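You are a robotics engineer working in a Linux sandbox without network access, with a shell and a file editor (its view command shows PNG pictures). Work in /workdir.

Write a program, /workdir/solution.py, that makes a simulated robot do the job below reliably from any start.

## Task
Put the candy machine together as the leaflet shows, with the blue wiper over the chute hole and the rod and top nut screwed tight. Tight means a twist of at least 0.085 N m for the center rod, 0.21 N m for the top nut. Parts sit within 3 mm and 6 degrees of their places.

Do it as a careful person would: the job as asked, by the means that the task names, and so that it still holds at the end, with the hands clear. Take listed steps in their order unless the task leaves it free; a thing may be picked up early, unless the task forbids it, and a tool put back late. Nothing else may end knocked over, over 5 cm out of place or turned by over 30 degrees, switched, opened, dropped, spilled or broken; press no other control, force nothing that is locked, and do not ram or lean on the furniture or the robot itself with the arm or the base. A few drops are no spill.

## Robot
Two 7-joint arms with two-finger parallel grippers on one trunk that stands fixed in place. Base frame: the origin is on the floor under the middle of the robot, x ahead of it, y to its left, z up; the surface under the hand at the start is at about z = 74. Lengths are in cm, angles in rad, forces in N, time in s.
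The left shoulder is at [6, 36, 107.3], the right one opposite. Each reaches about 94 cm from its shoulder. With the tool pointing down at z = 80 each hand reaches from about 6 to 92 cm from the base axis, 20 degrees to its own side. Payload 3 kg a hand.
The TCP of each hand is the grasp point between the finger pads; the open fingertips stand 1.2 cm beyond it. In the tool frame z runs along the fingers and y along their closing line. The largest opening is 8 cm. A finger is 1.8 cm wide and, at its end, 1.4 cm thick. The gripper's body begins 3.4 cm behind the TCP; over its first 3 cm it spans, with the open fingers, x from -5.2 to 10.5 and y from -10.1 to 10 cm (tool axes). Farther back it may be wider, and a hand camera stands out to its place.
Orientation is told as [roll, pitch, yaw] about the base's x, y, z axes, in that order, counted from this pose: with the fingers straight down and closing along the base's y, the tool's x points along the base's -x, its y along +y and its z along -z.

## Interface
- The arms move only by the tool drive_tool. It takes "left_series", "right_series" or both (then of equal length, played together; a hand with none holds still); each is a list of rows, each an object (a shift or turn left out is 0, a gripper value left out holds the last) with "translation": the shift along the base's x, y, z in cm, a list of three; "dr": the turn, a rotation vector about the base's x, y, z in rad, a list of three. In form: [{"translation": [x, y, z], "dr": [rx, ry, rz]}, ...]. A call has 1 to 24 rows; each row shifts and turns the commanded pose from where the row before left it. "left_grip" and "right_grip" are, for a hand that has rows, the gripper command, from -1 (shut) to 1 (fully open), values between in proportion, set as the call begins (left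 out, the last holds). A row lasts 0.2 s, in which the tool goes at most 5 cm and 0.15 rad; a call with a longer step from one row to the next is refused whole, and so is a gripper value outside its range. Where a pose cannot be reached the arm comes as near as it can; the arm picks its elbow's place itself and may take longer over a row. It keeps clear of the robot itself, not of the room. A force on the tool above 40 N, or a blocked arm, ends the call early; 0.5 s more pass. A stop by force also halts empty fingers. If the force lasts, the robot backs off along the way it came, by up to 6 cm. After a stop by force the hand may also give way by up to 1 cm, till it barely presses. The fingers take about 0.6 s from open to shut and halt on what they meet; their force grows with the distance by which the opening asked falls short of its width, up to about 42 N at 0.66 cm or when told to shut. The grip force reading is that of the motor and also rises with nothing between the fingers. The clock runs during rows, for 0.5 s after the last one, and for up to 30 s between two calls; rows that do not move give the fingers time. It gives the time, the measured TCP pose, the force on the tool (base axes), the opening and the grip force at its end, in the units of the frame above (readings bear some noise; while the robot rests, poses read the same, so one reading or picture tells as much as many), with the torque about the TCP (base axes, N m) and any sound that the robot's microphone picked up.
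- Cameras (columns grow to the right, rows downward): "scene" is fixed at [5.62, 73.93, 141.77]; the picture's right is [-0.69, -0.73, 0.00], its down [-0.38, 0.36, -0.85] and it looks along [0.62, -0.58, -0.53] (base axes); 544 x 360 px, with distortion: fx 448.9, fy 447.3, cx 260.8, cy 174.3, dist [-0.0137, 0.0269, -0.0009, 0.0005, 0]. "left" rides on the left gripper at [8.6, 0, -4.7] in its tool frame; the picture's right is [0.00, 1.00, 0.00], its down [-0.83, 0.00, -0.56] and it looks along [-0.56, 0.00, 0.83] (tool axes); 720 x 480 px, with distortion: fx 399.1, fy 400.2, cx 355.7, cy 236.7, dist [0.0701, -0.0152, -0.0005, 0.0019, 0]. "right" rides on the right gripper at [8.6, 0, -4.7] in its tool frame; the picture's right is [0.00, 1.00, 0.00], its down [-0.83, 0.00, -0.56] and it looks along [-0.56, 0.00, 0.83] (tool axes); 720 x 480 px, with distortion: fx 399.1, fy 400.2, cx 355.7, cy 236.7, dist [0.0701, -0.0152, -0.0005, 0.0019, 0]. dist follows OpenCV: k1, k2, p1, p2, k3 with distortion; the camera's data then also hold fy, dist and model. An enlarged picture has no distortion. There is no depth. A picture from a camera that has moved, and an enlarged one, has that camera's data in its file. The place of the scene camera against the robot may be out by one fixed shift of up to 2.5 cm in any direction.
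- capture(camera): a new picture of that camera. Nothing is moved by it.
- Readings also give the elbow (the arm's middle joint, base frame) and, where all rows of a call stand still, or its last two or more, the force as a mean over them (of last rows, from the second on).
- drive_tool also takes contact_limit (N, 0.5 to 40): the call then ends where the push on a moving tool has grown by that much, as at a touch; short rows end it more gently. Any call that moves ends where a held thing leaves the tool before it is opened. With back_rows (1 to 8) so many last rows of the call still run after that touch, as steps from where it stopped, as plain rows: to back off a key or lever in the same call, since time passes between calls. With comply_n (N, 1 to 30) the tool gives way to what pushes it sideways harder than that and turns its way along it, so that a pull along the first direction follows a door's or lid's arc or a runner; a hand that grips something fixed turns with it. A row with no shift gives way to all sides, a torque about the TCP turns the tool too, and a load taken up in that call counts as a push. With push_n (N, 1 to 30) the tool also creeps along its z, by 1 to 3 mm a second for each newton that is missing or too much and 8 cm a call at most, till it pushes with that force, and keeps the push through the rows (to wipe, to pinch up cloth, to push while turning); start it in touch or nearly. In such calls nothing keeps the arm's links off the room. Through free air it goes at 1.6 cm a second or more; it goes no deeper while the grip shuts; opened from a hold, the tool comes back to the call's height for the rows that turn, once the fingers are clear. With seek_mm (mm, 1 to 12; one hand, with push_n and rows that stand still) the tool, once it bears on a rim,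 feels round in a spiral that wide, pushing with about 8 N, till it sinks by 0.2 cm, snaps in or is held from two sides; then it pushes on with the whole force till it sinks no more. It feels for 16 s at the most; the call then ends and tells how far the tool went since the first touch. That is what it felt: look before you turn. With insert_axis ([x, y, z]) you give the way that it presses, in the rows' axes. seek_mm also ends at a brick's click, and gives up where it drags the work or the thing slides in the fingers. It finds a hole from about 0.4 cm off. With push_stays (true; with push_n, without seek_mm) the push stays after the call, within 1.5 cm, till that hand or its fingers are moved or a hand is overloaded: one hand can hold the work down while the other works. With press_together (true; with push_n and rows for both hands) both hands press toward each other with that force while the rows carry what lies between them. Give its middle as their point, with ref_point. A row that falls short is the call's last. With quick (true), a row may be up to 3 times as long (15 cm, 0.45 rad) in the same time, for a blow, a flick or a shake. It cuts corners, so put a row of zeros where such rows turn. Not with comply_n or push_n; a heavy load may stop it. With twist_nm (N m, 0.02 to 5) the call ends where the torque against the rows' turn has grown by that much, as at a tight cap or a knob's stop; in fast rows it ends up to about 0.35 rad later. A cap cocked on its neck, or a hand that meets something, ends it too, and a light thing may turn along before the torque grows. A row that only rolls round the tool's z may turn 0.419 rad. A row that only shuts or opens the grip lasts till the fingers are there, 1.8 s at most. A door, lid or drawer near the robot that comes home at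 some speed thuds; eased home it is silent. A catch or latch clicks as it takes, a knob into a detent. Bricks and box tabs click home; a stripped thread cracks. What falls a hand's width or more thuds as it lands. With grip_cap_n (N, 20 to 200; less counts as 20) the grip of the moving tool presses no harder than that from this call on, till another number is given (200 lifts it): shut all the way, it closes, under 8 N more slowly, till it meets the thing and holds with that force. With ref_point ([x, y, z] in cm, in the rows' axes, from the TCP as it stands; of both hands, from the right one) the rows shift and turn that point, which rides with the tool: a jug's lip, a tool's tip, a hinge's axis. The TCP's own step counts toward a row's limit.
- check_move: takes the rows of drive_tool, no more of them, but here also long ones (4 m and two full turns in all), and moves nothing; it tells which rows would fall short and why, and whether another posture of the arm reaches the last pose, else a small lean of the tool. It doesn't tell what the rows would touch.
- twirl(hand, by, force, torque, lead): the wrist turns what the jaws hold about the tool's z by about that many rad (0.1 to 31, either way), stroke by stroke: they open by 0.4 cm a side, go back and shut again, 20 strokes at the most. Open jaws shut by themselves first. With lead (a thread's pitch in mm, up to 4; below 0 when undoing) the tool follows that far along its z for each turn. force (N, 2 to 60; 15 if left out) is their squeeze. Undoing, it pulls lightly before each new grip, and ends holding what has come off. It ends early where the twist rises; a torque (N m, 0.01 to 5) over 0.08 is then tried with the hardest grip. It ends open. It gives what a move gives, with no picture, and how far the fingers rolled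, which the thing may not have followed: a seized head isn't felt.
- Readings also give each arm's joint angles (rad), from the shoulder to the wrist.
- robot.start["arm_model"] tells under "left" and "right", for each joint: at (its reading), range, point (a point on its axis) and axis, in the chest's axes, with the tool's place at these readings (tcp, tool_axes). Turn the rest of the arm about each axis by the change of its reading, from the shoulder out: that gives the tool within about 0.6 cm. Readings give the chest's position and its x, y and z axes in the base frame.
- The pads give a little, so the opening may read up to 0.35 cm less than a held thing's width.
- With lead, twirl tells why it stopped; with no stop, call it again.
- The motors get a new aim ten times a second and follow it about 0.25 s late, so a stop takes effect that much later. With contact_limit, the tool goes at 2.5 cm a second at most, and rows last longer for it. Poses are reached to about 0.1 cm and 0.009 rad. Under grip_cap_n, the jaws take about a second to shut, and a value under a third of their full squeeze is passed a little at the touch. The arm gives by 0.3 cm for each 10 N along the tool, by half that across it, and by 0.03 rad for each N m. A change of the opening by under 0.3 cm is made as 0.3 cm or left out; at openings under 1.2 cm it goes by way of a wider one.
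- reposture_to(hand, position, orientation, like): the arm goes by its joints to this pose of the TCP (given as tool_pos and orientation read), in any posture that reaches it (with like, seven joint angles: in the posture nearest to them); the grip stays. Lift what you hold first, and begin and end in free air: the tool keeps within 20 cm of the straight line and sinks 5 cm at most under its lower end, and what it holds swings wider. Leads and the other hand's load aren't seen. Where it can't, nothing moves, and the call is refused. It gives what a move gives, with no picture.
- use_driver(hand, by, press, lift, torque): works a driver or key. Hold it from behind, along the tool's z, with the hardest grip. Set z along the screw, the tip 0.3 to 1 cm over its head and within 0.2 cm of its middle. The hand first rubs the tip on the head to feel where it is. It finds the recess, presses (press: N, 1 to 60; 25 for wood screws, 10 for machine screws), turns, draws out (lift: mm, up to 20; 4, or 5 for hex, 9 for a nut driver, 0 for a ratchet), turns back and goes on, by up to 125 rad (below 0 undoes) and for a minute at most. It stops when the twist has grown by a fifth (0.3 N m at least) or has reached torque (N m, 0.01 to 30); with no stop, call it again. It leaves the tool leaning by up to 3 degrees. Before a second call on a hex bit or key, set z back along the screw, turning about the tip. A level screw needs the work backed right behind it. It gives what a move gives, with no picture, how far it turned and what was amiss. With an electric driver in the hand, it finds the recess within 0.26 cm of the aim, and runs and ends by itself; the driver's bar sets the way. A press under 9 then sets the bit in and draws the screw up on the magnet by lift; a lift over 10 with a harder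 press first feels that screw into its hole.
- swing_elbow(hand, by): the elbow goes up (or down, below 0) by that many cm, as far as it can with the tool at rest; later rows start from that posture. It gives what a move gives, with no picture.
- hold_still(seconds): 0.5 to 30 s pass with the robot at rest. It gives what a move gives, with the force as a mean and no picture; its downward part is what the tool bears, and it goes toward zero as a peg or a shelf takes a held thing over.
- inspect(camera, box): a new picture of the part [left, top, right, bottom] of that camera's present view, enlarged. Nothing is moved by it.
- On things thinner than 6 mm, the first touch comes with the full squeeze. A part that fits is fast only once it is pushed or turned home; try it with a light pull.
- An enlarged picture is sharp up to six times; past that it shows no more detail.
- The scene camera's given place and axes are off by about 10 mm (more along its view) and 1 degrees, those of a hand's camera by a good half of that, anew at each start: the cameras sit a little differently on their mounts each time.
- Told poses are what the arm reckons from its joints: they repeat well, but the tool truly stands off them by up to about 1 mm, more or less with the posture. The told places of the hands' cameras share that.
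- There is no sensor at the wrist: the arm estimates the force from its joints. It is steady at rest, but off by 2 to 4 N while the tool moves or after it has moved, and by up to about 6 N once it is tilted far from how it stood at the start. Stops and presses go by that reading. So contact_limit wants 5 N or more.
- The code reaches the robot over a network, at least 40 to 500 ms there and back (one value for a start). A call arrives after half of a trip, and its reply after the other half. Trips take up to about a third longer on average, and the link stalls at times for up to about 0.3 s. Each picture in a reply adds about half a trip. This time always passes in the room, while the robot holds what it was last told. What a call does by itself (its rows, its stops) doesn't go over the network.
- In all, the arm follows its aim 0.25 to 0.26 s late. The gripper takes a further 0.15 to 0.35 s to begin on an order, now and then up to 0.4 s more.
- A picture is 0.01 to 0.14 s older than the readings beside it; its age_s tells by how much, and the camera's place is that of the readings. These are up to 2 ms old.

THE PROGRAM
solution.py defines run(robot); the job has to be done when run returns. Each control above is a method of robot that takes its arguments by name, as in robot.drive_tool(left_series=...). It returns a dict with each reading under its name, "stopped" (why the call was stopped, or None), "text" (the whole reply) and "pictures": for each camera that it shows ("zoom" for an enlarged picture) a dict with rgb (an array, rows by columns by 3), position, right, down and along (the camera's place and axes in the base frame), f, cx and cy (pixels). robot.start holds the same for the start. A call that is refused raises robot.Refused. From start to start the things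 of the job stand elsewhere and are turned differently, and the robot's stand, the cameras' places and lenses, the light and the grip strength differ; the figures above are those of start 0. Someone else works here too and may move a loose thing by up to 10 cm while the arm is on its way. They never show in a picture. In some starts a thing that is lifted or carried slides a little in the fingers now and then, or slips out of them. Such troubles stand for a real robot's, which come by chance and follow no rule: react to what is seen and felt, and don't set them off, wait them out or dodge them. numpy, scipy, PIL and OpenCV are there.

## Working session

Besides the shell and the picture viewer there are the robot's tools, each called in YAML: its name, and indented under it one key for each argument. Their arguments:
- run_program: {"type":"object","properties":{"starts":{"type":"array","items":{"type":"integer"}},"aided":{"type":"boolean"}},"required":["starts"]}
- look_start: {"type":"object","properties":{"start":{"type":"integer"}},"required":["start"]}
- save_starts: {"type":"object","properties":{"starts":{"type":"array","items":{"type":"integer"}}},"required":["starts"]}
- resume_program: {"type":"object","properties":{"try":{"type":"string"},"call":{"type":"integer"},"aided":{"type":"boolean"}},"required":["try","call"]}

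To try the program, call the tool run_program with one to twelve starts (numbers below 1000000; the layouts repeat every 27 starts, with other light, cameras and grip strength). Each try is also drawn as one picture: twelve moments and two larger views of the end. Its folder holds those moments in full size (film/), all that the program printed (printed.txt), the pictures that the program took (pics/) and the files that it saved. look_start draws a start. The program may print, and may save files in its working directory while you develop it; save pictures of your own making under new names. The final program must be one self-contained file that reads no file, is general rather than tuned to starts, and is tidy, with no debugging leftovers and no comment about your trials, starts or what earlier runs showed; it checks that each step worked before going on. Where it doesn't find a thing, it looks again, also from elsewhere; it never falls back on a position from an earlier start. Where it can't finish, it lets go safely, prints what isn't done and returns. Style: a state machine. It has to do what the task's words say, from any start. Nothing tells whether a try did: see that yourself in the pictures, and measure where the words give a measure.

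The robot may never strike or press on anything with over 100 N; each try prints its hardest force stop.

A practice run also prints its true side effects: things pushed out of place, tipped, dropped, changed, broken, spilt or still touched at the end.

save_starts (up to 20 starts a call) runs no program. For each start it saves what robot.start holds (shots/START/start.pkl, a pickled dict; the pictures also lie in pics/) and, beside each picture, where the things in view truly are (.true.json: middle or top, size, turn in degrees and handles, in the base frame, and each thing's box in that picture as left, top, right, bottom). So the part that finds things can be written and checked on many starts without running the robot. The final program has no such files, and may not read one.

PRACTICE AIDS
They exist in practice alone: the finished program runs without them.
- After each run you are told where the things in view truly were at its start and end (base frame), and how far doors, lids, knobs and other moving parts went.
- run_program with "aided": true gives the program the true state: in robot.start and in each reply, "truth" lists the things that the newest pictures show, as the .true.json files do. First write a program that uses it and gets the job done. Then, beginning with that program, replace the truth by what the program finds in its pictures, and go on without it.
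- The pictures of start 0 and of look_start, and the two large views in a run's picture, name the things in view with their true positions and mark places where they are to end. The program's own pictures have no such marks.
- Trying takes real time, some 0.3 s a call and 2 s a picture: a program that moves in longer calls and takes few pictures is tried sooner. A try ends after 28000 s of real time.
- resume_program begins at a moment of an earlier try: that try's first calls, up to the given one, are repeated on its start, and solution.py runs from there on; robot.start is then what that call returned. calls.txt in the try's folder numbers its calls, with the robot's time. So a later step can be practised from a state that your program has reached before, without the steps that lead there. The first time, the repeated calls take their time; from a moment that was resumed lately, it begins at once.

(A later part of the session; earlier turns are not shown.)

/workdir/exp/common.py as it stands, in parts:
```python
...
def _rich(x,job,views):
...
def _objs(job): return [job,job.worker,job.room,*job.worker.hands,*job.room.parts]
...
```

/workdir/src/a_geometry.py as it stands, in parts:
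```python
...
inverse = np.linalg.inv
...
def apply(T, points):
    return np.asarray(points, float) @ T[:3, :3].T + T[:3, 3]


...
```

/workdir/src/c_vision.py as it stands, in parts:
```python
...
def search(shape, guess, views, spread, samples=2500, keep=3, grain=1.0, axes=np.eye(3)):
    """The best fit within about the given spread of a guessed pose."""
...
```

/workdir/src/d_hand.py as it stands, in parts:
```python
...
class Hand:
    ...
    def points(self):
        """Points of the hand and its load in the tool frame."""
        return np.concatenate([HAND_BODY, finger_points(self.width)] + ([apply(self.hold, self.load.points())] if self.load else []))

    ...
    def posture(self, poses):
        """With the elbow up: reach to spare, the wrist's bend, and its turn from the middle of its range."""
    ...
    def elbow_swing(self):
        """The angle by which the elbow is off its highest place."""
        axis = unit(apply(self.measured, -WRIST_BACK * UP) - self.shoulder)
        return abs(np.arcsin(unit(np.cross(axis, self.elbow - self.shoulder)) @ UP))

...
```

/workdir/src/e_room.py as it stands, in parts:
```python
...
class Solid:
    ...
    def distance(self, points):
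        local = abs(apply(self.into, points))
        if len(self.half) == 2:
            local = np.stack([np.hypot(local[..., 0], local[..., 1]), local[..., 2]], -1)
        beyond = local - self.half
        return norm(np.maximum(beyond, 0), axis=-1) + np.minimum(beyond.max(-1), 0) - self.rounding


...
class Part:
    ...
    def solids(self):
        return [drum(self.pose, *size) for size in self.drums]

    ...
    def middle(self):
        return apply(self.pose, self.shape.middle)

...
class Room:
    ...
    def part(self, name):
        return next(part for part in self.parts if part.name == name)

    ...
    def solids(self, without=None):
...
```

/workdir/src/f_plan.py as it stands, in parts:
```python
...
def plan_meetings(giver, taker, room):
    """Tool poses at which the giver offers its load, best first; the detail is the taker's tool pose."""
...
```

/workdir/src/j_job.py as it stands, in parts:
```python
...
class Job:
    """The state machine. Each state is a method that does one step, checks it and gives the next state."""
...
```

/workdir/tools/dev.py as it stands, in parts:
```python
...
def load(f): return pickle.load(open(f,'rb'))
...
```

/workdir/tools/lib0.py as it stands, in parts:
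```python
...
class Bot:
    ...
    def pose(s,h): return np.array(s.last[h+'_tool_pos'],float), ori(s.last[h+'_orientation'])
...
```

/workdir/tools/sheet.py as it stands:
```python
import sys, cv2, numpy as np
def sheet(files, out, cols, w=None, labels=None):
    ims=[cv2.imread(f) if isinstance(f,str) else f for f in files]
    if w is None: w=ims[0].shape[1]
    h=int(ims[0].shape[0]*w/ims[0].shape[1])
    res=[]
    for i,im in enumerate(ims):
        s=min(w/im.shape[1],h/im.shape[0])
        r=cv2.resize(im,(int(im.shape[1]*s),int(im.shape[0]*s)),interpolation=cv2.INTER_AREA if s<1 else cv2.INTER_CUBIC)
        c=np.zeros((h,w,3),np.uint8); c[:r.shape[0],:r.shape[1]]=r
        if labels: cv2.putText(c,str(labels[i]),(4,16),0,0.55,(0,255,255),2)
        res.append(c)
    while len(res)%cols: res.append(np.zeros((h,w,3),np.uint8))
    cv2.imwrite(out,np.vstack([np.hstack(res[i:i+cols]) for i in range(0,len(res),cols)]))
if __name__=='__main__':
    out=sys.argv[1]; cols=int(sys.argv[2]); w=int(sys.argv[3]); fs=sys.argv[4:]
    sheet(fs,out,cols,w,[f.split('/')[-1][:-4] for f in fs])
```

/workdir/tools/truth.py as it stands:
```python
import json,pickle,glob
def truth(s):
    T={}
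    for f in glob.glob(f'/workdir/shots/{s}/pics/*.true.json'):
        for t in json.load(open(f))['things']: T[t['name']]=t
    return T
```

View /workdir/runs/019_start22/film.png

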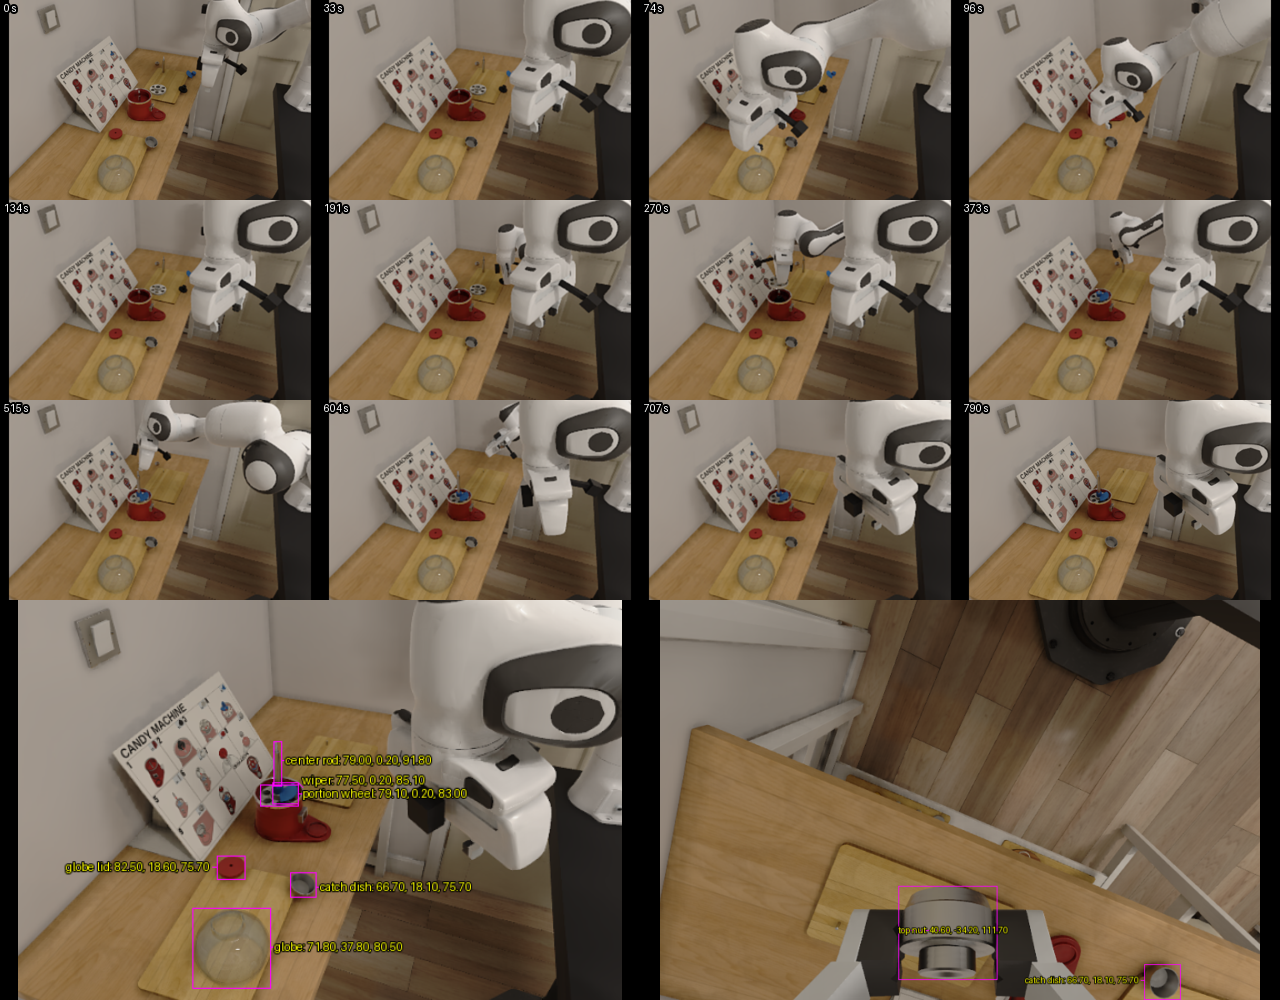

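```bash
cd /workdir; cat >> tools/dev.py <<'EOF'
def job_at(f):
    """offline Job from a state file of the new common.py"""
    import os, types
    src=open('/workdir/exp/common.py').read(); g=globals()
    if '_rich' not in g:
        for name in ('_vload','_rich','_objs'):
            import re
            m=re.search(r'^def %s\(.*?(?=^\S)'%name,src,re.S|re.M); exec(m.group(0),g)
    d=os.path.dirname(f); S=load(f); R=types.SimpleNamespace(start=load(d+'/start.state'),Refused=KeyError); job=Job(R)
    def find(n): return load(next(x for x in [d+f'/v{n:03d}.pkl']+sorted(glob.glob(f'/workdir/runs/*_{d.split("_")[-1]}/v{n:03d}.pkl'))[::-1] if os.path.exists(x)))
    views={n:find(n) for n in S['views']}
    for o,dd in zip(_objs(job),S['objs']): vars(o).update({k:_rich(v,job,views) for k,v in dd.items()})
    return job
EOF
cat > /tmp/a.py <<'EOF'
from dev import *
job=job_at('runs/019_start22/s0386_recover_nut.state'); h=job.worker.hands[1]
print(h.measured, h.joints, h.elbow, h.shoulder, np.degrees(h.elbow_swing()), job.room.bounds, job.room.frame[:3,3])
print(h.posture(h.measured))
m=job.robot.start['arm_model']['right']
for k,v in m.items(): print(k,v)
M=plan_meetings(h,job.worker.hands[0],job.room)
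for o in M[:6]: print(round(o.cost,2),o.tool[:3,3],o.tool[:3,2],o.tool[:3,0],o.detail[:3,2],o.detail[:3,0])
EOF
tools/py /tmp/a.py; cat runs/018_start2/log.txt | head -40 | cut -c1-260; cat exp/e10.py
```

```text
[[ -0.697  -0.691  -0.191  66.37 ]
 [  0.036  -0.299   0.954 -23.75 ]
 [ -0.716   0.658   0.233  99.61 ]
 [  0.      0.      0.      1.   ]] [-0.85   1.026  0.888  1.684  0.929  1.525 -1.499] [ 30.39 -54.09 119.21] [  6.01 -36.02 107.32] 41.2936277784436 (-30.75, 31.75, -55.0, 65.25) [79.079  0.289 73.888]
(np.float64(12.886420116918686), np.float64(1.9942132678483901), np.float64(0.6975327965520464))
at [-0.06458, -0.14451, 0.01152, 2.22006, 0.00157, 1.06622, -0.05393]
range [[-2.86234, 2.86234], [-1.72788, 1.72788], [-2.86234, 2.86234], [0.10472, 3.03687], [-2.86234, 2.86234], [-0.57596, 3.12414], [-3.64774, 2.07694]]
point [[6.0, -36.0, 0.0], [6.0, -36.0, 0.0], [1.46, -35.71, 31.27], [9.61, -36.14, 32.46], [47.16, -38.16, 21.11], [47.16, -38.16, 21.11], [55.94, -38.64, 10.41]]
axis [[0.0, 0.0, 1.0], [0.0646, 0.9979, 0.0], [-0.1437, 0.0093, 0.9896], [0.0533, 0.9986, -0.0017], [0.874, -0.0474, -0.4835], [0.054, 0.9985, -0.0003], [-0.0001, -0.0003, -1.0]]
slides [False, False, False, False, False, False, False]
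tcp [55.94, -38.64, 0.41]
tool_axes [[-1.0, 0.0002, 0.0001], [0.0002, 1.0, -0.0003], [-0.0001, -0.0003, -1.0]]
2.23 [ 66.103 -23.439  93.932] [-0.192  0.947  0.258] [-0.695  0.054 -0.717] [ 0.423 -0.906  0.   ] [-0.69  -0.322  0.648]
2.23 [ 73.022 -11.391  93.932] [-0.192  0.947  0.258] [-0.695  0.054 -0.717] [ 0.423 -0.906  0.   ] [-0.69  -0.322  0.648]
2.24 [ 66.022 -11.439  93.932] [-0.192  0.947  0.258] [-0.695  0.054 -0.717] [ 0.423 -0.906  0.   ] [-0.69  -0.322  0.648]
2.24 [ 66.125 -23.429  93.9  ] [-0.087  0.996  0.022] [-0.993 -0.085 -0.077] [ 0.423 -0.906  0.   ] [-0.073 -0.034  0.997]
2.24 [ 66.043 -11.429  93.9  ] [-0.087  0.996  0.022] [-0.993 -0.085 -0.077] [ 0.423 -0.906  0.   ] [-0.073 -0.034  0.997]
2.24 [ 73.103 -23.391  93.932] [-0.192  0.947  0.258] [-0.695  0.054 -0.717] [ 0.423 -0.906  0.   ] [-0.69  -0.322  0.648]
    l drive1  t=1 at [ 56.56  17.92 110.06] w=8.00 g=0 F=[0.6 0.  0. ] M=[-0.02  0.1   0.05] off [-0.03  0.    0.06]  
    l drive6  t=3 at [ 40.99  34.06 112.25] w=8.00 g=0 F=[ 0.   1.2 -1.1] M=[-0.1  -0.02  0.09] off [-0.02  0.07 -0.04]  
    r drive1  t=4 at [ 61.61 -25.56 110.  ] w=8.00 g=0 F=[0.6 0.3 0.3] M=[-0.07 -0.18  0.07] off [ 0.03 -0.01  0.  ]  
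    r drive6  t=6 at [ 41.03 -33.98 112.23] w=8.00 g=0 F=[ 1.1 -0.1  1.3] M=[ 0.09  0.12 -0.18] off [ 0.02  0.03 -0.06]  
[0.004, 0.006, 0.014] [0.0004, 0.0006, 0.0014] asked [0.384 0.576 1.344] [0.038 0.058 0.134] got [-0.03  0.89  1.  ] [0.043 0.051 0.132]
[0.104, -0.106, -0.114] [0, 0, 0] asked [ 4.992 -5.088 -5.472] [0 0 0] got [ 4.86 -5.34 -5.32] [ 0.001  0.002 -0.   ]
[-0.104, 0.106, 0.114] [0.0054, 0.0056, -0.0104] asked [-4.992  5.088  5.472] [ 0.259  0.269 -0.499] got [-4.91  5.32  5.36] [ 0.258  0.265 -0.499]
[0.0, 0.0, -0.004] [0.0, 0.0, 0.02] asked [ 0.     0.    -0.192] [0.   0.   0.96] got [ 0.06 -0.05 -0.06] [0.001 0.004 0.96 ]
[0.0, 0.0, -0.01] [0.0, 0.0, -0.02] asked [ 0.    0.   -0.48] [ 0.    0.   -0.96] got [-0.03  0.09 -0.47] [-0.002  0.004 -0.961]
    l drive6  t=74 at [ 41.03  33.96 112.35] w=8.00 g=0 F=[ 0.5  0.3 -0.1] M=[-0.09  0.06 -0.02] off [ 0.02 -0.03  0.06]  
(np.float64(25.88263639058269), np.float64(1.3641555406696106), np.float64(-0.7163167503408054)) (np.float64(25.875997064078824), np.float64(1.363888946601422), np.float64(-0.8544807781541826))
    l drive1 left_grip=-0.30000000000000004 t=75 at [ 41.04  33.99 112.35] w=2.81 g=0 F=[-1.   0.2 -1.2] M=[-0.09 -0.25  0.13] off [0.03 0.   0.06]  
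    r drive1 right_grip=0.1499999999999999 t=77 at [ 41.03 -33.98 112.23] w=4.60 g=0 F=[ 0.3 -0.2  0.9] M=[ 0.    0.03 -0.17] off [ 0.02  0.03 -0.06]  
True
    l drive17  t=81 at [ 56.05  12.08 103.99] w=2.81 g=0 F=[-1.7 -1.   4.1] M=[0.17 0.04 0.23] off [ 0.05  0.08 -0.01]  
[ 0.447  0.232 -0.391  2.272  1.681  1.6   -1.7  ] [ 20.6   32.5  136.29]
True
    r drive20  t=86 at [ 55.97 -12.06 104.05] w=4.60 g=0 F=[-2.9 -5.1 -0.6] M=[-0.35  0.05 -0.03] off [-0.03 -0.06  0.05]  
[ 0.216  0.218 -0.15   2.271  1.644  1.555 -0.131] [ 20.69 -34.01 136.39]
    l drive12  t=89 at [ 55.99   0.07 103.89] w=2.81 g=0 F=[-1.  -1.6  4. ] M=[0.3  0.05 0.2 ] off [-0.01  0.07 -0.11]  
[ 0.614  0.286 -0.3    2.19   1.881  1.431 -1.689] [ 20.91  28.5  135.4 ]
8 every row is in reach
    r drive10 contact_limit=7 t=92 at [ 56.01  -7.95 104.03] w=4.60 g=0 F=[-2.3 -3.7 -0.9] M=[-0.2   0.13 -0.13] off [0.01 0.05 0.03]  
[ 0.262  0.229 -0.103  2.253  1.71   1.491 -0.129] [ 20.9  -32.9  136.22] [ 55.99   0.07 103.89]
6 every row is in reach
    r drive5 contact_limit=7 t=94 at [ 55.96  -6.   104.03] w=4.60 g=0 F=[-1.9 -3.8 -0.7] M=[-0.29  0.08  0.  ] off [-0.04  0.    0.03]  
[ 0.283  0.236 -0.08   2.241  1.742  1.461 -0.129] [ 20.91 -32.41 136.1 ] [ 55.99   0.07 103.89]
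4 every row is in reach
    r drive5 contact_limit=7 t=96 at [ 56.02  -4.03 104.09] w=4.60 g=0 F=[-1.4 -4.2 -1. ] M=[-0.18  0.01  0.14] off [ 0.02 -0.03  0.09]  
[ 0.304  0.246 -0.059  2.224  1.772  1.429 -0.127] [ 21.1  -31.81 135.99] [ 55.99   0.07 103.89]
3 every row is in reach
    r drive3 contact_limit=7 t=97 at [ 56.04  -3.   104.08] w=4.60 g=0 F=[-1.1 -4.4 -1.4] M=[-0.29  0.15  0.09] off [0.04 0.   0.08]  
[ 0.314  0.253 -0.047  2.213  1.785  1.414 -0.127] [ 21.2  -31.5  135.79] [ 55.99   0.07 103.89]
2.4 every row is in reach
    r drive2 contact_limit=7 t=98 at [ 55.97  -2.37 104.09] w=4.60 g=0 F=[-1.7 -4.  -1.8] M=[-0.23  0.11 -0.05] off [-0.03  0.03  0.09]  
[ 0.319  0.255 -0.04   2.21   1.796  1.405 -0.127] [ 21.2  -31.29 135.79] [ 55.99   0.07 103.89]
2.0 every row is in reach
    r drive1 contact_limit=7 t=99 at [ 56.02  -1.99 104.1 ] w=4.60 g=0 F=[-2.3 -4.  -1. ] M=[-0.2   0.19 -0.08] off [0.02 0.01 0.1 ]  
[ 0.325  0.258 -0.037  2.204  1.801  1.398 -0.126] [ 21.32 -31.19 135.82] [ 55.99   0.07 103.89]
1.6 every row is in reach
def run(robot):
    c=Worker(robot); _room[0]=c.room; L,R=c.hands
    for h in c.hands: h.move(shifted(h.pose,UP*max(0,110-h.pose[2,3]))); h.move(c.home(h))
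    def raw(t,dr,n):
        a=L.measured
        for _ in range(n): L.note(robot.drive_tool(left_series=[dict(translation=t,dr=dr)]*24))
        log(t,dr,'asked',np.array(t)*24*n,np.array(dr)*24*n,'got',(L.measured-a)[:3,3],turn_of(L.measured@inverse(a)))
    raw([0.004,0.006,0.014],[0.0004,0.0006,0.0014],4)
    raw([0.104,-0.106,-0.114],[0,0,0],2)
    raw([-0.104,0.106,0.114],[0.0054,0.0056,-0.0104],2)
    raw([0.0,0.0,-0.004],[0.0,0.0,0.02],2)
    raw([0.0,0.0,-0.01],[0.0,0.0,-0.02],2)
    L.pose=L.measured; L.move(c.home(L))
    P=np.array([56,0,104.])
    A=pose(P,turn([-np.pi/2,0,0])@turn(UP*rad(-45))@DOWN); B=pose(P,turn([np.pi/2,0,0])@turn(UP*rad(-45))@DOWN)
    log(L.posture(A),R.posture(B))
    L.set_width(2.8); R.set_width(4.6)
    for h,T,s in ((L,A,1),(R,B,-1)):
        T=shifted(T,[0,s*12,0]); log(h.can_follow([T])); h.move(T); log(h.joints,h.elbow)
    L.move(A,1.0); log(L.joints,L.elbow)
    for d in (8,6,4,3,2.4,2.0,1.6,1.2):
        T=shifted(B,[0,-d,0]); log(d,robot.check_move(right_series=R.rows([T]))['text'][:300]); R.move(T,0.4,contact_limit=7); log(R.joints,R.elbow,L.measured[:3,3])
    R.set_width(2.8); R.picture(); L.picture(); robot.capture(camera='scene'); L.set_width(4.6); L.shift([0,6,0],1.0)
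    for h in c.hands: h.move(c.home(h)); log(h.joints,h.elbow)
```

```bash
cd /workdir; for s in 0 1 2 6 9; do echo "--- $s"; grep -c "go True" runs/019_start$s/log.txt; grep -c "go False" runs/019_start$s/log.txt; grep -E "swing_elbow" runs/019_start$s/log.txt | cut -c1-110;  grep -E "go True" runs/019_start$s/log.txt | awk '{for(i=1;i<=NF;i++) if($i=="swing" && $(i+1)>17) print}' | cut -c1-150; done; grep -h STOP runs/019_start{0,1,2,6,9}/log.txt | grep -v twist_nm | grep -v TOUCH | cut -c1-250
```

```text
--- 0
83
0
    r swing_elbow {'by': 20} c224 t=333 at [73.87 10.19 92.87] w=2.48 g=42 F=[ 0.1  2.2 -0.3] M=[-0.07  0.09  
    r swing_elbow {'by': 20} c251 t=367 at [ 75.08 -26.74  88.3 ] w=3.18 g=0 F=[ 0.4 -0.4  0.6] M=[ 0.   -0.04
    r swing_elbow {'by': 20} c471 t=752 at [ 81.21  -0.04 103.51] w=3.18 g=0 F=[-0.1  2.1  0.3] M=[-0.24  0.25
    l swing_elbow {'by': 20} c517 t=833 at [ 73.94  10.38 110.84] w=5.32 g=26 F=[ 1.2 -0.8 -0.9] M=[ 0.26  0. 
    l swing_elbow {'by': 20} c565 t=902 at [ 73.89  10.09 102.47] w=5.56 g=25 F=[ 0.2  2.2 -0.6] M=[-0.14 -0.2
    l swing_elbow {'by': 20} c591 t=938 at [ 80.19  -0.78 102.46] w=6.75 g=0 F=[0.4 2.9 0.7] M=[-0.2  -0.21 -0
    l go True [73.9 10.2 93.7] lean 0 yaw 165 off 0.12 swing 19 j=[ 0.   0.7  0.5  1.4 -0.4  1.1 -2.8]
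    l go True [ 74.   10.3 110.8] lean 2 yaw -124 off 0.08 swing 20 j=[-0.   0.7  0.6  1.1 -0.3  1.4 -1.7]
    r go True [80.1 -7.1 90.8] lean 6 yaw 90 off 0.07 swing 19 j=[ 0.2  1.   0.3  0.9 -0.2  1.2 -1.1]
    r go True [80.1 -7.1 90.8] lean 6 yaw 90 off 0.06 swing 19 j=[ 0.2  1.   0.4  0.9 -0.2  1.2 -1.1]
--- 1
196
1
    r swing_elbow {'by': 20} c95 t=126 at [ 17.51 -60.13  95.47] w=7.97 g=0 F=[ 1.8 -0.6  0.6] M=[-0.07  0.21 
    r swing_elbow {'by': 20} c234 t=348 at [ 17.66 -64.37  95.42] w=1.49 g=0 F=[0.4 0.7 0.3] M=[-0.14 -0.04  0
    r swing_elbow {'by': 20} c375 t=580 at [85.49 -8.95 91.75] w=7.25 g=0 F=[-0.5 -0.1  0.1] M=[-0.09 -0.12  0
    r swing_elbow {'by': 20} c622 t=1007 at [ 86.12 -28.61  94.96] w=6.76 g=0 F=[-0.4  0.4  0.7] M=[-0.15 -0.1
    r swing_elbow {'by': 20} c691 t=1120 at [ 77.62 -20.02  92.81] w=7.97 g=0 F=[-0.4  1.7  0.7] M=[-0.31 -0.0
    r swing_elbow {'by': 20} c753 t=1215 at [ 77.38 -16.62  91.53] w=7.97 g=0 F=[ 0.8  1.5 -0.1] M=[-0.33  0.1
    r swing_elbow {'by': 20} c936 t=1531 at [ 71.7  -49.82  92.8 ] w=7.97 g=0 F=[-0.4  2.1  0.3] M=[-0.43  0. 
    r swing_elbow {'by': 20} c1050 t=1728 at [ 86.13 -28.65  94.98] w=7.97 g=0 F=[-0.8  0.8 -0.1] M=[-0.31 -0.
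    r go True [ 73.7 -26.1  92.8] lean 4 yaw -0 off 0.07 swing 19 j=[ 0.5  0.7 -0.5  1.6  0.4  1.1 -0.1]
    r go True [ 37.9 -61.1 101.9] lean 14 yaw -135 off 0.09 swing 18 j=[-0.  -0.5 -0.7  2.6 -0.1  0.9  1.7]
    r go True [ 86.2 -28.7  95. ] lean 16 yaw 45 off 0.04 swing 18 j=[ 0.3  0.9 -0.3  1.1  0.5  1.  -1. ]
    r go True [ 77.7 -36.7 100.3] lean 4 yaw 45 off 0.07 swing 19 j=[ 0.4  0.7 -0.5  1.3  0.3  1.3 -0.9]
    r go True [ 77.6 -16.4 100.3] lean 4 yaw 15 off 0.06 swing 18 j=[ 0.   0.8  0.4  1.1 -0.3  1.4  0.1]
    r go True [ 86.2 -28.7  95. ] lean 16 yaw 45 off 0.06 swing 24 j=[-0.2  0.9  0.5  1.1 -0.2  0.9 -0.6]
--- 2
80
0
    r swing_elbow {'by': 20} c486 t=738 at [82.77 -1.13 92.73] w=3.20 g=0 F=[-1.2 -1.1  0.1] M=[ 0.13 -0.17 -0
    r swing_elbow {'by': 20} c508 t=776 at [82.76 -1.09 92.72] w=3.20 g=0 F=[-0.6 -1.1  0.1] M=[-0.07 -0.21 -0
    l go True [57.  -6.1 82.9] lean 14 yaw -95 off 0.05 swing 20 j=[ 0.4  0.7  0.4  1.7 -0.7  0.9 -0.5]
    l go True [ 74.   10.1 102.3] lean 1 yaw 155 off 0.08 swing 18 j=[ 0.   0.7  0.5  1.3 -0.3  1.3 -3.1]
    r go True [82.8 -1.1 92.7] lean 24 yaw 165 off 0.07 swing 23 j=[ 0.3  1.   0.3  1.  -0.6  0.9 -2.1]
    r go True [82.8 -1.1 92.7] lean 24 yaw 165 off 0.07 swing 20 j=[ 0.3  1.   0.2  1.  -0.6  0.9 -2.1]
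    r go True [82.8 -1.1 92.7] lean 24 yaw 165 off 0.01 swing 18 j=[ 0.4  1.   0.2  1.  -0.6  0.9 -2.1]
--- 6
109
6
    l swing_elbow {'by': 20} c460 t=713 at [ 79.15   0.05 110.72] w=5.31 g=22 F=[-1.8 -0.2 -1.4] M=[-0.13  0.1
    r swing_elbow {'by': 20} c548 t=838 at [ 79.11   0.19 101.47] w=2.69 g=44 F=[-1.6 -1.9 -0.5] M=[ 0.2  -0.0
    l swing_elbow {'by': 20} c710 t=1148 at [69.91 15.88 82.27] w=7.17 g=0 F=[0.7 0.9 0.7] M=[-0.04  0.14 -0.1
    l swing_elbow {'by': 20} c726 t=1173 at [67.51 -2.18 83.76] w=5.22 g=16 F=[-0.5 -0.3 -0.4] M=[ 0.    0.1  
    r swing_elbow {'by': 20} c909 t=1383 at [ 40.96 -33.97 112.37] w=7.20 g=0 F=[0.4 0.8 0.6] M=[0.   0.05 0.0
    l swing_elbow {'by': 20} c968 t=1460 at [67.18 26.18 80.05] w=5.15 g=21 F=[ 0.1  2.2 -1.4] M=[-0.12  0.08 
    r go True [ 75.5 -42.9  83.5] lean 10 yaw 53 off 0.01 swing 18 j=[ 0.2  0.9 -0.4  1.4  0.4  1.1 -1.2]
    r go True [ 77.7 -17.9  83.5] lean 10 yaw 66 off 0.07 swing 18 j=[ 0.5  1.  -0.4  1.2  0.2  1.1 -1. ]
    r go True [ 79.2   0.2 101.5] lean 20 yaw -176 off 0.05 swing 20 j=[ 0.2  0.8  0.4  1.1 -0.5  0.9 -2.5]
    r go True [ 41.  -34.  112.3] lean 11 yaw 25 off 0.04 swing 18 j=[ 0.8 -0.6 -0.6  2.4 -0.3  1.5 -0. ]
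    r go True [ 41.  -34.  112.3] lean 11 yaw -15 off 0.01 swing 18 j=[ 0.7 -0.6 -0.6  2.4 -0.2  1.5  0.6]
--- 9
85
0
    l swing_elbow {'by': 20} c504 t=809 at [ 73.82   0.27 102.37] w=5.63 g=28 F=[ 1.3  0.2 -1.1] M=[-0.14  0.1
    l swing_elbow {'by': 20} c746 t=1253 at [70.07 17.47 82.32] w=7.22 g=0 F=[ 0.7 -1.8 -1. ] M=[ 0.04  0.28 -
    l swing_elbow {'by': 20} c787 t=1314 at [ 41.    33.92 112.33] w=7.92 g=0 F=[ 0.4 -1.6 -1.7] M=[ 0.36  0.2
    l go True [ 79.2  35.6 105.3] lean 4 yaw 105 off 0.05 swing 19 j=[ 0.3  0.7 -0.5  1.2  0.4  1.3  1.7]
    l drive5 contact_limit=7.0 c737 t=1185 at [69.47 -0.35 78.43] w=5.22 g=17 F=[-9.3 -8.8  1.6] M=[-0.01  0.05 -0.24] off [-0.41 -0.69  0.21] STOP it fell short 
    l drive4  c740 t=1189 at [68.88 -0.76 83.3 ] w=5.22 g=17 F=[-1.3 -0.2 -1.7] M=[ 0.13  0.08 -0.01] off [ 0.4   0.68 -0.24] STOP it fell short 
```

```bash
cd /workdir; awk '/== PICK dish/{p=1} p&&n++<62' runs/019_start6/log.txt | cut -c1-250
```

```text
== PICK dish call 705 t=1134
 > pick dish
 > reach_round dish
    l drive1 left_grip=0.8 c706 t=1143 at [65.91 15.61 93.77] w=7.17 g=0 F=[-1.4 -1.3 -0.9] M=[ 0.14 -0.19 -0.02] off [ 0.02  0.01 -0.03]  
    r drive1 right_grip=0.8 c707 t=1144 at [ 40.97 -33.99 112.3 ] w=7.20 g=0 F=[ 0.   0.7 -0.5] M=[-0.01  0.12  0.07] off [-0.04  0.02  0.  ]  
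    l drive10  c709 t=1147 at [69.95 15.88 82.26] w=7.17 g=0 F=[0.2 0.8 0.8] M=[-0.15  0.03 -0.12] off [ 0.03 -0.   -0.02]  
    l swing_elbow {'by': 20} c710 t=1148 at [69.91 15.88 82.27] w=7.17 g=0 F=[0.7 0.9 0.7] M=[-0.04  0.14 -0.12] stopped=None | []
    l drive1  c711 t=1149 at [69.89 15.84 82.24] w=7.17 g=0 F=[1.1 0.6 0.4] M=[-0.02  0.08 -0.12] off [-0.03 -0.04 -0.04]  
    l go True [69.9 15.9 82.3] lean 30 yaw -94 off 0.07 swing 9 j=[-0.1  0.7  0.3  1.8  0.5  0.7 -1.9]
  refine dish v[108] s=0.86 [69.648 12.949 74.955] lean 0.1@-132 yaw -4.5 d [0.004 0.059 0.169] r [ 0.1 -0.4  0. ] (0.1s)
    l drive9 contact_limit=7.0 c714 t=1153 at [69.75 13.73 78.53] w=7.17 g=0 F=[0.6 0.6 2. ] M=[0.1  0.01 0.15] off [ 0.03  0.03 -0.02]  
    l drive3 contact_limit=7.0 c715 t=1154 at [69.63 13.37 77.97] w=7.17 g=0 F=[0.6 0.1 2. ] M=[ 0.03  0.12 -0.01] off [-0.02  0.04  0.03]  
    l drive4 contact_limit=7.0 c716 t=1156 at [69.71 13.11 77.61] w=7.17 g=0 F=[0.2 0.  1.2] M=[ 0.    0.07 -0.1 ] off [0.03 0.03 0.05]  
    l drive3 contact_limit=7.0 c717 t=1157 at [69.61 12.86 77.23] w=7.17 g=0 F=[0.3 0.6 1.5] M=[-0.06  0.22 -0.01] off [-0.01 -0.06 -0.02]  
    l drive1 left_grip=-1.0 grip_cap_n=20 c718 t=1159 at [69.61 12.87 77.24] w=5.22 g=17 F=[0.6 0.7 1.9] M=[-0.06  0.23 -0.03] off [-0.01 -0.05 -0.01]  
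 > lift_clear
    l drive5 contact_limit=15 c719 t=1161 at [69.64 12.92 78.68] w=5.22 g=17 F=[-0.4 -0.7  0.7] M=[ 0.05  0.   -0.23] off [ 0.02  0.   -0.07]  
    l drive4  c720 t=1162 at [69.71 14.35 82.36] w=5.22 g=17 F=[ 0.6 -0.3  0.2] M=[ 0.06 -0.09 -0.26] off [-0.04 -0.07  0.01]  
  search dish v[109] s=0.83 [69.739 14.414 80.101] lean 0.1@100 yaw -5.5 d [-0.022 -0.015  0.046] r [-0.2  0.2 -1.1] (0.3s)
== FIT dish call 722 t=1164
 > carry
    l drive29  c725 t=1172 at [67.46 -2.22 83.75] w=5.22 g=17 F=[ 0.2 -0.8 -0.4] M=[0.15 0.12 0.15] off [-0.04 -0.04  0.01]  
    l swing_elbow {'by': 20} c726 t=1173 at [67.51 -2.18 83.76] w=5.22 g=16 F=[-0.5 -0.3 -0.4] M=[ 0.    0.1  -0.04] stopped=None | []
    l drive1  c727 t=1174 at [67.48 -2.19 83.71] w=5.22 g=17 F=[-0.6 -0.4 -0.7] M=[ 0.03  0.07 -0.03] off [-0.02 -0.01 -0.03]  
    l go True [67.5 -2.2 83.7] lean 30 yaw 45 off 0.04 swing 7 j=[ 0.8  0.8 -0.2  1.5 -0.5  0.8  1.8]
 > aim
    l drive1 contact_limit=7.0 c728 t=1175 at [67.48 -2.19 83.71] w=5.22 g=17 F=[-0.6 -0.5 -0.6] M=[ 0.03  0.06 -0.03] off [-0.02 -0.01 -0.03]  
  search dish v[110] s=0.77 [67.431 -2.252 81.467] lean 0.1@77 yaw 130.7 d [ 0.01  -0.023 -0.004] r [-0.1 -0.  -3.6] (0.3s)
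  refine machine v[111, 112] s=0.61 [79.225  0.109 74.077] lean 0.0@127 yaw 179.9 d [-0.019  0.076  0.076] r [-0.  -0.   0.8] (0.2s)
 > lower
    l drive11 contact_limit=7.0 c735 t=1182 at [69.34 -0.39 79.22] w=5.22 g=17 F=[-2.5 -0.9 -0.8] M=[0.01 0.   0.13] off [ 0.01 -0.04 -0.  ]  
    l drive3 contact_limit=7.0 c736 t=1184 at [69.4  -0.4  78.72] w=5.22 g=16 F=[-5.6 -4.6  0. ] M=[0.04 0.16 0.  ] off [-0.17 -0.34  0.11]  
    l drive5 contact_limit=7.0 c737 t=1185 at [69.47 -0.35 78.43] w=5.22 g=17 F=[-9.3 -8.8  1.6] M=[-0.01  0.05 -0.24] off [-0.41 -0.69  0.21] STOP it fell short 
!! TROUBLE the dish does not go down into its seat
== RECOVER dish call 737 t=1185
 > withdraw
    l drive1 left_grip=-1.0 c738 t=1186 at [69.48 -0.34 78.43] w=5.22 g=17 F=[-9.3 -8.6  1.5] M=[-0.04  0.03 -0.24] off [0.01 0.01 0.  ]  
 > lift_clear
    l drive5 contact_limit=15 c739 t=1188 at [69.53 -0.04 79.56] w=5.22 g=16 F=[-7.4 -5.4 -4.3] M=[ 0.11  0.16 -0.38] off [ 0.06  0.31 -0.37]  
    l drive4  c740 t=1189 at [68.88 -0.76 83.3 ] w=5.22 g=17 F=[-1.3 -0.2 -1.7] M=[ 0.13  0.08 -0.01] off [ 0.4   0.68 -0.24] STOP it fell short 
 > withdraw
 > find_machine
    r drive2  c742 t=1190 at [ 41.04 -34.06 112.31] w=7.20 g=0 F=[-0.1  1.7 -0.5] M=[-0.05  0.1   0.09] off [ 0.03 -0.05  0.01]  
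    r go True [ 41.  -34.  112.3] lean 11 yaw 25 off 0.06 swing 2 j=[ 0.  -0.5  0.1  2.4 -0.   1.4 -0.4]
    r drive7  c746 t=1194 at [ 41.04 -34.05 112.3 ] w=7.20 g=0 F=[ 0.7  0.5 -0.8] M=[ 0.04  0.09 -0.01] off [ 0.03 -0.04  0.  ]  
    r go True [ 41.  -34.  112.3] lean 11 yaw -15 off 0.05 swing 3 j=[-0.1 -0.5  0.1  2.4  0.1  1.4  0.2]
    r drive12  c750 t=1199 at [ 41.03 -33.98 112.3 ] w=7.20 g=0 F=[ 0.1 -1.7 -2.4] M=[0.17 0.08 0.03] off [0.02 0.03 0.  ]  
    r go True [ 41.  -34.  112.3] lean 11 yaw 60 off 0.04 swing 0 j=[ 0.1 -0.6  0.   2.5 -0.2  1.4 -0.9]
 > measure_machine
    l drive17  c754 t=1204 at [ 40.94  34.   112.28] w=5.22 g=17 F=[-0.2 -0.9 -1.2] M=[-0.04  0.03  0.05] off [-0.07  0.01 -0.02]  
    l go True [ 41.   34.  112.3] lean 11 yaw -25 off 0.07 swing 12 j=[ 0.6 -0.6 -0.4  2.4 -0.2  1.5 -0.1]
    r drive10  c756 t=1208 at [ 69.26 -14.78 110.4 ] w=7.20 g=0 F=[-1.3  0.4 -1. ] M=[-0.01 -0.04  0.08] off [ 0.04 -0.01 -0.  ]  
    r go True [ 69.2 -14.8 110.4] lean 4 yaw 75 off 0.04 swing 2 j=[ 0.3  0.4  0.1  1.4 -0.1  1.4 -0.9]
  search machine v[117] s=0.29 [72.527 -4.367 74.908] lean 4.4@116 yaw 6.2 d [-0.723 -1.617  0.908] r [-4.1 -1.5 11.4] (0.5s)
    r drive18  c762 t=1215 at [ 41.03 -34.05 112.29] w=7.20 g=0 F=[ 0.3  0.9 -1.8] M=[ 0.1   0.18 -0.02] off [ 0.02 -0.04 -0.01]  
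    r go True [ 41.  -34.  112.3] lean 11 yaw -50 off 0.05 swing 0 j=[-0.  -0.6 -0.   2.5  0.2  1.4  0.8]
!! TROUBLE the base is nowhere to be seen
== RECOVER dish call 764 t=1216
 > withdraw
    l drive1 left_grip=-1.0 c765 t=1218 at [ 40.97  33.98 112.29] w=5.22 g=17 F=[-0.5  0.5 -1.4] M=[-0.05  0.02  0.08] off [ 0.03 -0.02  0.01]  
 > lift_clear
    l drive5 contact_limit=15 c766 t=1219 at [ 40.97  33.99 113.74] w=5.22 g=17 F=[ 0.3 -0.2 -2.7] M=[ 0.07  0.16 -0.16] off [ 0.03 -0.01 -0.04]  
```

```bash
cd /workdir; awk '/== FIT dish/{p=1} p&&n++<22' runs/019_start9/log.txt | cut -c1-200; cat > /tmp/a.py <<'EOF'
from dev import *
job=job_at('runs/019_start6/s0737_recover_dish.state'); h=job.worker.hands[0]; room=job.room
print(h.measured, room.machine[:3,3], room.part('globe').pose[:3,3])
T=h.measured; P=h.points(); W=apply(T,P)
for k,s in enumerate(room.solids()):
    d=s.distance(W); i=d.argsort()[:3]
    if d.min()<2.5: print(k,inverse(s.into)[:3,3],s.half+s.rounding,d[i],P[i].tolist())
g=room.part('globe').pose; print('globe centre in tool',apply(inverse(T),apply(g,[0,0,4.41])))
print('lid in tool',apply(inverse(T),room.part('lid').middle()),'nut',apply(inverse(T),room.part('nut').middle()))
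print('rim in tool',apply(inverse(T),apply(room.machine,[0,0,10])))
EOF
tools/py /tmp/a.py
```

```text
== FIT dish call 758 t=1269
 > carry
    l drive28  c761 t=1277 at [61.56 -1.48 83.9 ] w=5.22 g=16 F=[ 0.7  0.3 -0.9] M=[-0.04  0.04  0.01] off [ 0.03  0.06 -0.02]  
    l go True [61.5 -1.5 83.9] lean 30 yaw 32 off 0.07 swing 12 j=[ 1.1  0.7 -0.4  1.8 -0.5  0.5  1.7]
 > aim
    l drive1 contact_limit=7.0 c762 t=1278 at [61.56 -1.49 83.93] w=5.22 g=16 F=[ 0.7  0.2 -0.9] M=[-0.01  0.03  0.02] off [0.03 0.05 0.01]  
  search dish v[129] s=0.81 [61.607 -1.476 81.62 ] lean 0.3@-155 yaw 106.4 d [0.022 0.004 0.007] r [ 0.1 -0.2  1.7] (0.3s)
  refine machine v[130, 131] s=0.60 [73.905  0.253 74.157] lean 0.1@-160 yaw -179.7 d [ 0.039 -0.016  0.057] r [ 0.  -0.1  0.4] (0.2s)
 > lower
    l drive11 contact_limit=7.0 c769 t=1286 at [63.84 -0.13 79.34] w=5.22 g=16 F=[ 0.4 -0.7 -1.2] M=[0.13 0.09 0.07] off [ 0.03  0.06 -0.02]  
    l drive3 contact_limit=7.0 c770 t=1288 at [64.04  0.03 78.81] w=5.22 g=16 F=[ 0.8 -0.5 -1.6] M=[0.08 0.12 0.16] off [-0.05  0.08  0.05]  
    l drive4 contact_limit=7.0 c771 t=1289 at [64.32  0.07 78.41] w=5.22 g=16 F=[ 0.9 -0.2 -1.6] M=[0.07 0.09 0.19] off [-0.03  0.04  0.04]  
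    l drive3 contact_limit=7.0 c772 t=1291 at [64.53  0.21 78.07] w=5.22 g=16 F=[ 0.4 -0.6 -1.5] M=[0.01 0.02 0.25] off [0.04 0.06 0.  ]  
    l drive6 contact_limit=7.0 c773 t=1292 at [64.51  0.21 77.54] w=5.22 g=16 F=[ 0.7 -0.7 -1.2] M=[0.09 0.03 0.28] off [0.02 0.06 0.02]  
    l drive15 contact_limit=7.0 c774 t=1295 at [64.52  0.17 77.37] w=5.22 g=16 F=[ 0.4 -0.4 -0.9] M=[0.06 0.02 0.25] off [0.03 0.02 0.57] STOP stopped in row 10 (left hand): TOUCH 
 > let_go
    l drive1 left_grip=0.605 c775 t=1297 at [64.52  0.17 77.36] w=6.42 g=0 F=[ 0.5 -0.4 -1.1] M=[0.06 0.03 0.26] off [ 0.    0.   -0.01]  
    l drive7  c776 t=1299 at [61.92 -1.28 82.6 ] w=6.42 g=0 F=[ 1.2 -0.2 -4.1] M=[ 0.21  0.01 -0.13] off [-0.04  0.06  0.02]  
== CHECK dish call 776 t=1299
 > seat_error dish
  refine machine v[132, 133] s=0.59 [73.961  0.33  74.098] lean 0.1@-154 yaw -179.6 d [ 0.059  0.078 -0.058] r [ 0.  -0.1  0.1] (0.2s)
  refine dish v[134] s=0.80 [64.551  0.205 75.041] lean 0.2@101 yaw 105.0 d [ 0.001  0.028 -0.019] r [-0.1 -0.2 -0. ] (0.1s)
[[-0.574 -0.749  0.331 69.47 ]
 [-0.654  0.663  0.365 -0.35 ]
 [-0.493 -0.007 -0.87  78.43 ]
 [ 0.     0.     0.     1.   ]] [79.224  0.11  74.077] [79.261  0.104 83.508]
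0 [79.224  0.11  74.577] [6.2 0.5] [1.436 1.837 1.868] [[-0.44999886858440896, -1.9301505852901815, 2.853625848895682], [-1.097421868536315, -0.6034045918864163, 3.2212017178556964], [0.7157960299255643, -2.643785804067565, 2.1856658796983854]]
1 [79.224  0.11  79.127] [5.8  5.05] [0.416 0.78  0.947] [[-0.87, -4.01, 1.22], [-0.87, -3.3099999999999996, 1.22], [-2.0, -7.186666666666667, -3.4]]
3 [72.824  0.117 74.727] [6.4  3.4  0.65] [0.79  0.791 0.795] [[-1.0209207419177475, 0.9152196975772633, 3.1716907453506082], [-0.24478405589896912, 2.1435698012826268, 2.720812315322966], [-1.097421868536315, -0.6034045918864163, 3.2212017178556964]]
4 [75.999  0.114 76.827] [3.225 1.7   2.75 ] [-0.052  0.411  0.445] [[-0.87, -3.3099999999999996, 1.22], [-0.87, -4.01, 1.22], [-0.87, -2.61, 1.22]]
11 [79.237  0.149 82.4  ] [4.4  0.55] [2.385 2.476 2.543] [[-2.0, -7.186666666666667, -3.4], [-2.0, -5.88, -3.4], [-2.0, -8.493333333333334, -3.4]]
13 [79.247  0.093 84.351] [4.4   0.125] [2.485 2.968 3.053] [[-5.2, -1.7, -4.1], [-2.0, -7.186666666666667, -3.4], [-2.0, -5.88, -3.4]]
17 [79.26   0.1   87.908] [6.6 5.7] [1.122 1.126 1.48 ] [[-5.2, -1.7, -6.05], [-5.2, -1.7, -4.1], [-2.7, -6.866666666666667, -6.5]]
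globe centre in tool [-10.59   -7.098  -4.852]
lid in tool [-14.102  -7.097 -11.028] nut [-15.051  -7.105 -12.678]
rim in tool [-8.684 -7.037 -1.517]
```

```bash
cd /workdir; for s in 9 6; do echo "--- $s"; awk '/== SURVEY/{p=1} /== CHOOSE/{p=0} p' runs/019_start$s/log.txt | grep -E "find_part|recognise|search|refine" | cut -c1-150; echo; awk '/== FIND dish/{p=1} /== PICK dish/{p=0} p' runs/019_start$s/log.txt | grep -E " > |recognise|search|refine" | cut -c1-150; done
```

```text
--- 9
  search machine v[3] s=0.71 [73.948  0.36  73.947] lean 0.3@-22 yaw -179.9 d [-0.802  0.36  -0.053] r [0.1 0.3 3.4] (0.5s)
  refine machine v[3, 4] s=0.60 [74.069  0.293 73.852] lean 0.0@-37 yaw -179.8 d [ 0.121 -0.067 -0.095] r [0. 0. 0.] (0.1s)
  search other v[5, 6, 7, 8] s=0.70 [85.15   0.284 73.781] lean 0.2@-51 yaw -179.5 d [ 0.581 -0.036 -0.071] r [0.1 0.1 0.3] (1.0s)
 > find_part globe
  recognise globe v[9, 10] s=0.95 [75.883 43.676 74.776] lean 9.6@76 yaw 4.6  (0.9s)
 > find_part lid
  recognise lid v[11, 12] s=0.76 [63.067 39.358 74.782] lean 2.1@97 yaw 8.5  (3.0s)
 > find_part dish
  recognise dish v[13, 14] s=0.50 [70.383 15.39  77.812] lean 153.9@-99 yaw -2.4  (3.1s)
  recognise dish v[15, 16] s=0.28 [ 48.912 -20.134  75.347] lean 157.2@62 yaw 4.2  (3.1s)
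  recognise dish v[17, 18] s=0.32 [ 75.21  -17.194  77.031] lean 150.0@64 yaw -8.1  (3.2s)
  recognise dish v[19, 20] s=0.27 [ 71.921 -18.683  76.571] lean 161.3@12 yaw 3.4  (3.3s)
 > find_part wheel
  recognise wheel v[21, 22] s=0.94 [ 74.1   -17.467  74.867] lean 0.2@-136 yaw 8.7  (1.0s)
 > find_part wiper
  recognise wiper v[23, 24] s=0.91 [ 70.487 -38.358  74.9  ] lean 0.2@65 yaw -116.3  (1.8s)
 > find_part gear
  recognise gear v[25, 26] s=0.88 [ 58.586 -28.994  74.754] lean 18.7@-167 yaw 2.0  (1.3s)
 > find_part rod
  recognise rod v[27, 28] s=0.32 [ 69.734 -32.212  84.916] lean 168.0@164 yaw -5.1  (4.2s)
  recognise rod v[29, 30] s=0.79 [ 76.47  -37.994  74.844] lean 0.1@-148 yaw 0.3  (4.2s)
 > find_part nut
  recognise nut v[31, 32] s=0.96 [ 71.466 -30.205  74.864] lean 0.2@177 yaw 6.7  (5.0s)

 > find_again dish
 > sweep
 > find_part dish
  recognise dish v[112, 113] s=0.51 [70.348 14.591 74.764] lean 1.0@175 yaw -4.2  (5.2s)
  recognise dish v[114, 115] s=0.25 [ 48.864 -17.786  75.947] lean 156.7@-83 yaw 7.8  (4.8s)
  recognise dish v[116, 117] s=0.27 [49.876 41.571 76.454] lean 160.9@-148 yaw 0.8  (5.3s)
  recognise dish v[118, 119] s=0.29 [49.263 -4.495 75.426] lean 164.5@-83 yaw -0.6  (5.2s)
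 > sweep
 > find_part dish
  recognise dish v[125, 126] s=0.83 [70.337 14.562 74.809] lean 0.3@-159 yaw -10.7  (1.0s)
--- 6
  search machine v[3] s=0.65 [78.792  0.208 73.936] lean 0.7@-26 yaw -179.8 d [-0.958  0.458 -0.064] r [0.3 0.6 3.8] (0.5s)
  refine machine v[3, 4] s=0.57 [79.028  0.13  73.926] lean 0.0@51 yaw 179.9 d [ 0.235 -0.078 -0.01 ] r [-0.   0.  -0.3] (0.1s)
  search other v[5, 6, 7, 8] s=0.80 [87.724 -7.512 74.073] lean 0.1@97 yaw 178.2 d [-1.803 -7.631  0.146] r [-0.1 -0.  -1.8] (1.0s)
 > find_part globe
  recognise globe v[9, 10] s=0.82 [82.874 32.591 74.675] lean 7.9@5 yaw 1.9  (4.8s)
 > find_part lid
  recognise lid v[11, 12] s=0.80 [80.352 15.043 74.846] lean 1.1@-39 yaw -5.1  (3.0s)
 > find_part dish
  recognise dish v[13, 14] s=0.54 [69.648 12.897 74.749] lean 1.2@125 yaw -4.9  (3.1s)
  recognise dish v[15, 16] s=0.27 [ 55.465 -18.311  75.516] lean 36.0@-5 yaw -4.7  (3.1s)
  recognise dish v[17, 18] s=0.33 [ 76.806 -19.878  76.353] lean 148.1@-108 yaw -5.2  (3.3s)
  recognise dish v[19, 20] s=0.27 [ 55.676 -25.914  78.035] lean 154.4@-79 yaw 0.3  (3.2s)
 > find_part wheel
  recognise wheel v[21, 22] s=0.93 [ 77.233 -18.88   74.859] lean 0.1@38 yaw -9.2  (1.0s)
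 > find_part wiper
  recognise wiper v[23, 24] s=0.90 [ 63.359 -42.822  74.416] lean 20.5@-134 yaw 95.4  (1.9s)
 > find_part gear
  recognise gear v[25, 26] s=0.90 [ 74.491 -41.627  74.538] lean 13.6@-80 yaw -7.8  (1.2s)
 > find_part rod
  recognise rod v[27, 28] s=0.80 [ 77.612 -35.213  74.773] lean 0.1@39 yaw 0.3  (4.3s)
 > find_part nut
  recognise nut v[29, 30] s=0.97 [ 81.984 -35.314  74.878] lean 0.1@-127 yaw -0.9  (5.1s)

 > find_again dish
 > sweep
 > find_part dish
  recognise dish v[106, 107] s=0.78 [69.643 12.89  74.786] lean 0.3@3 yaw -4.5  (5.1s)
```

```bash
cd /workdir; cat > /tmp/a.py <<'EOF'
from dev import *
L=[cv2.imread(f) for f in ['runs/019_start9/k013_dish.jpg','runs/019_start9/k014_dish.jpg','runs/019_start9/k112_dish.jpg','runs/019_start9/k113_dish.jpg','runs/019_start6/k013_dish.jpg','runs/019_start6/k014_dish.jpg']]
sheet(L,'/tmp/s.png',2,640)
EOF
tools/py /tmp/a.py
```

```text
(no output)
```

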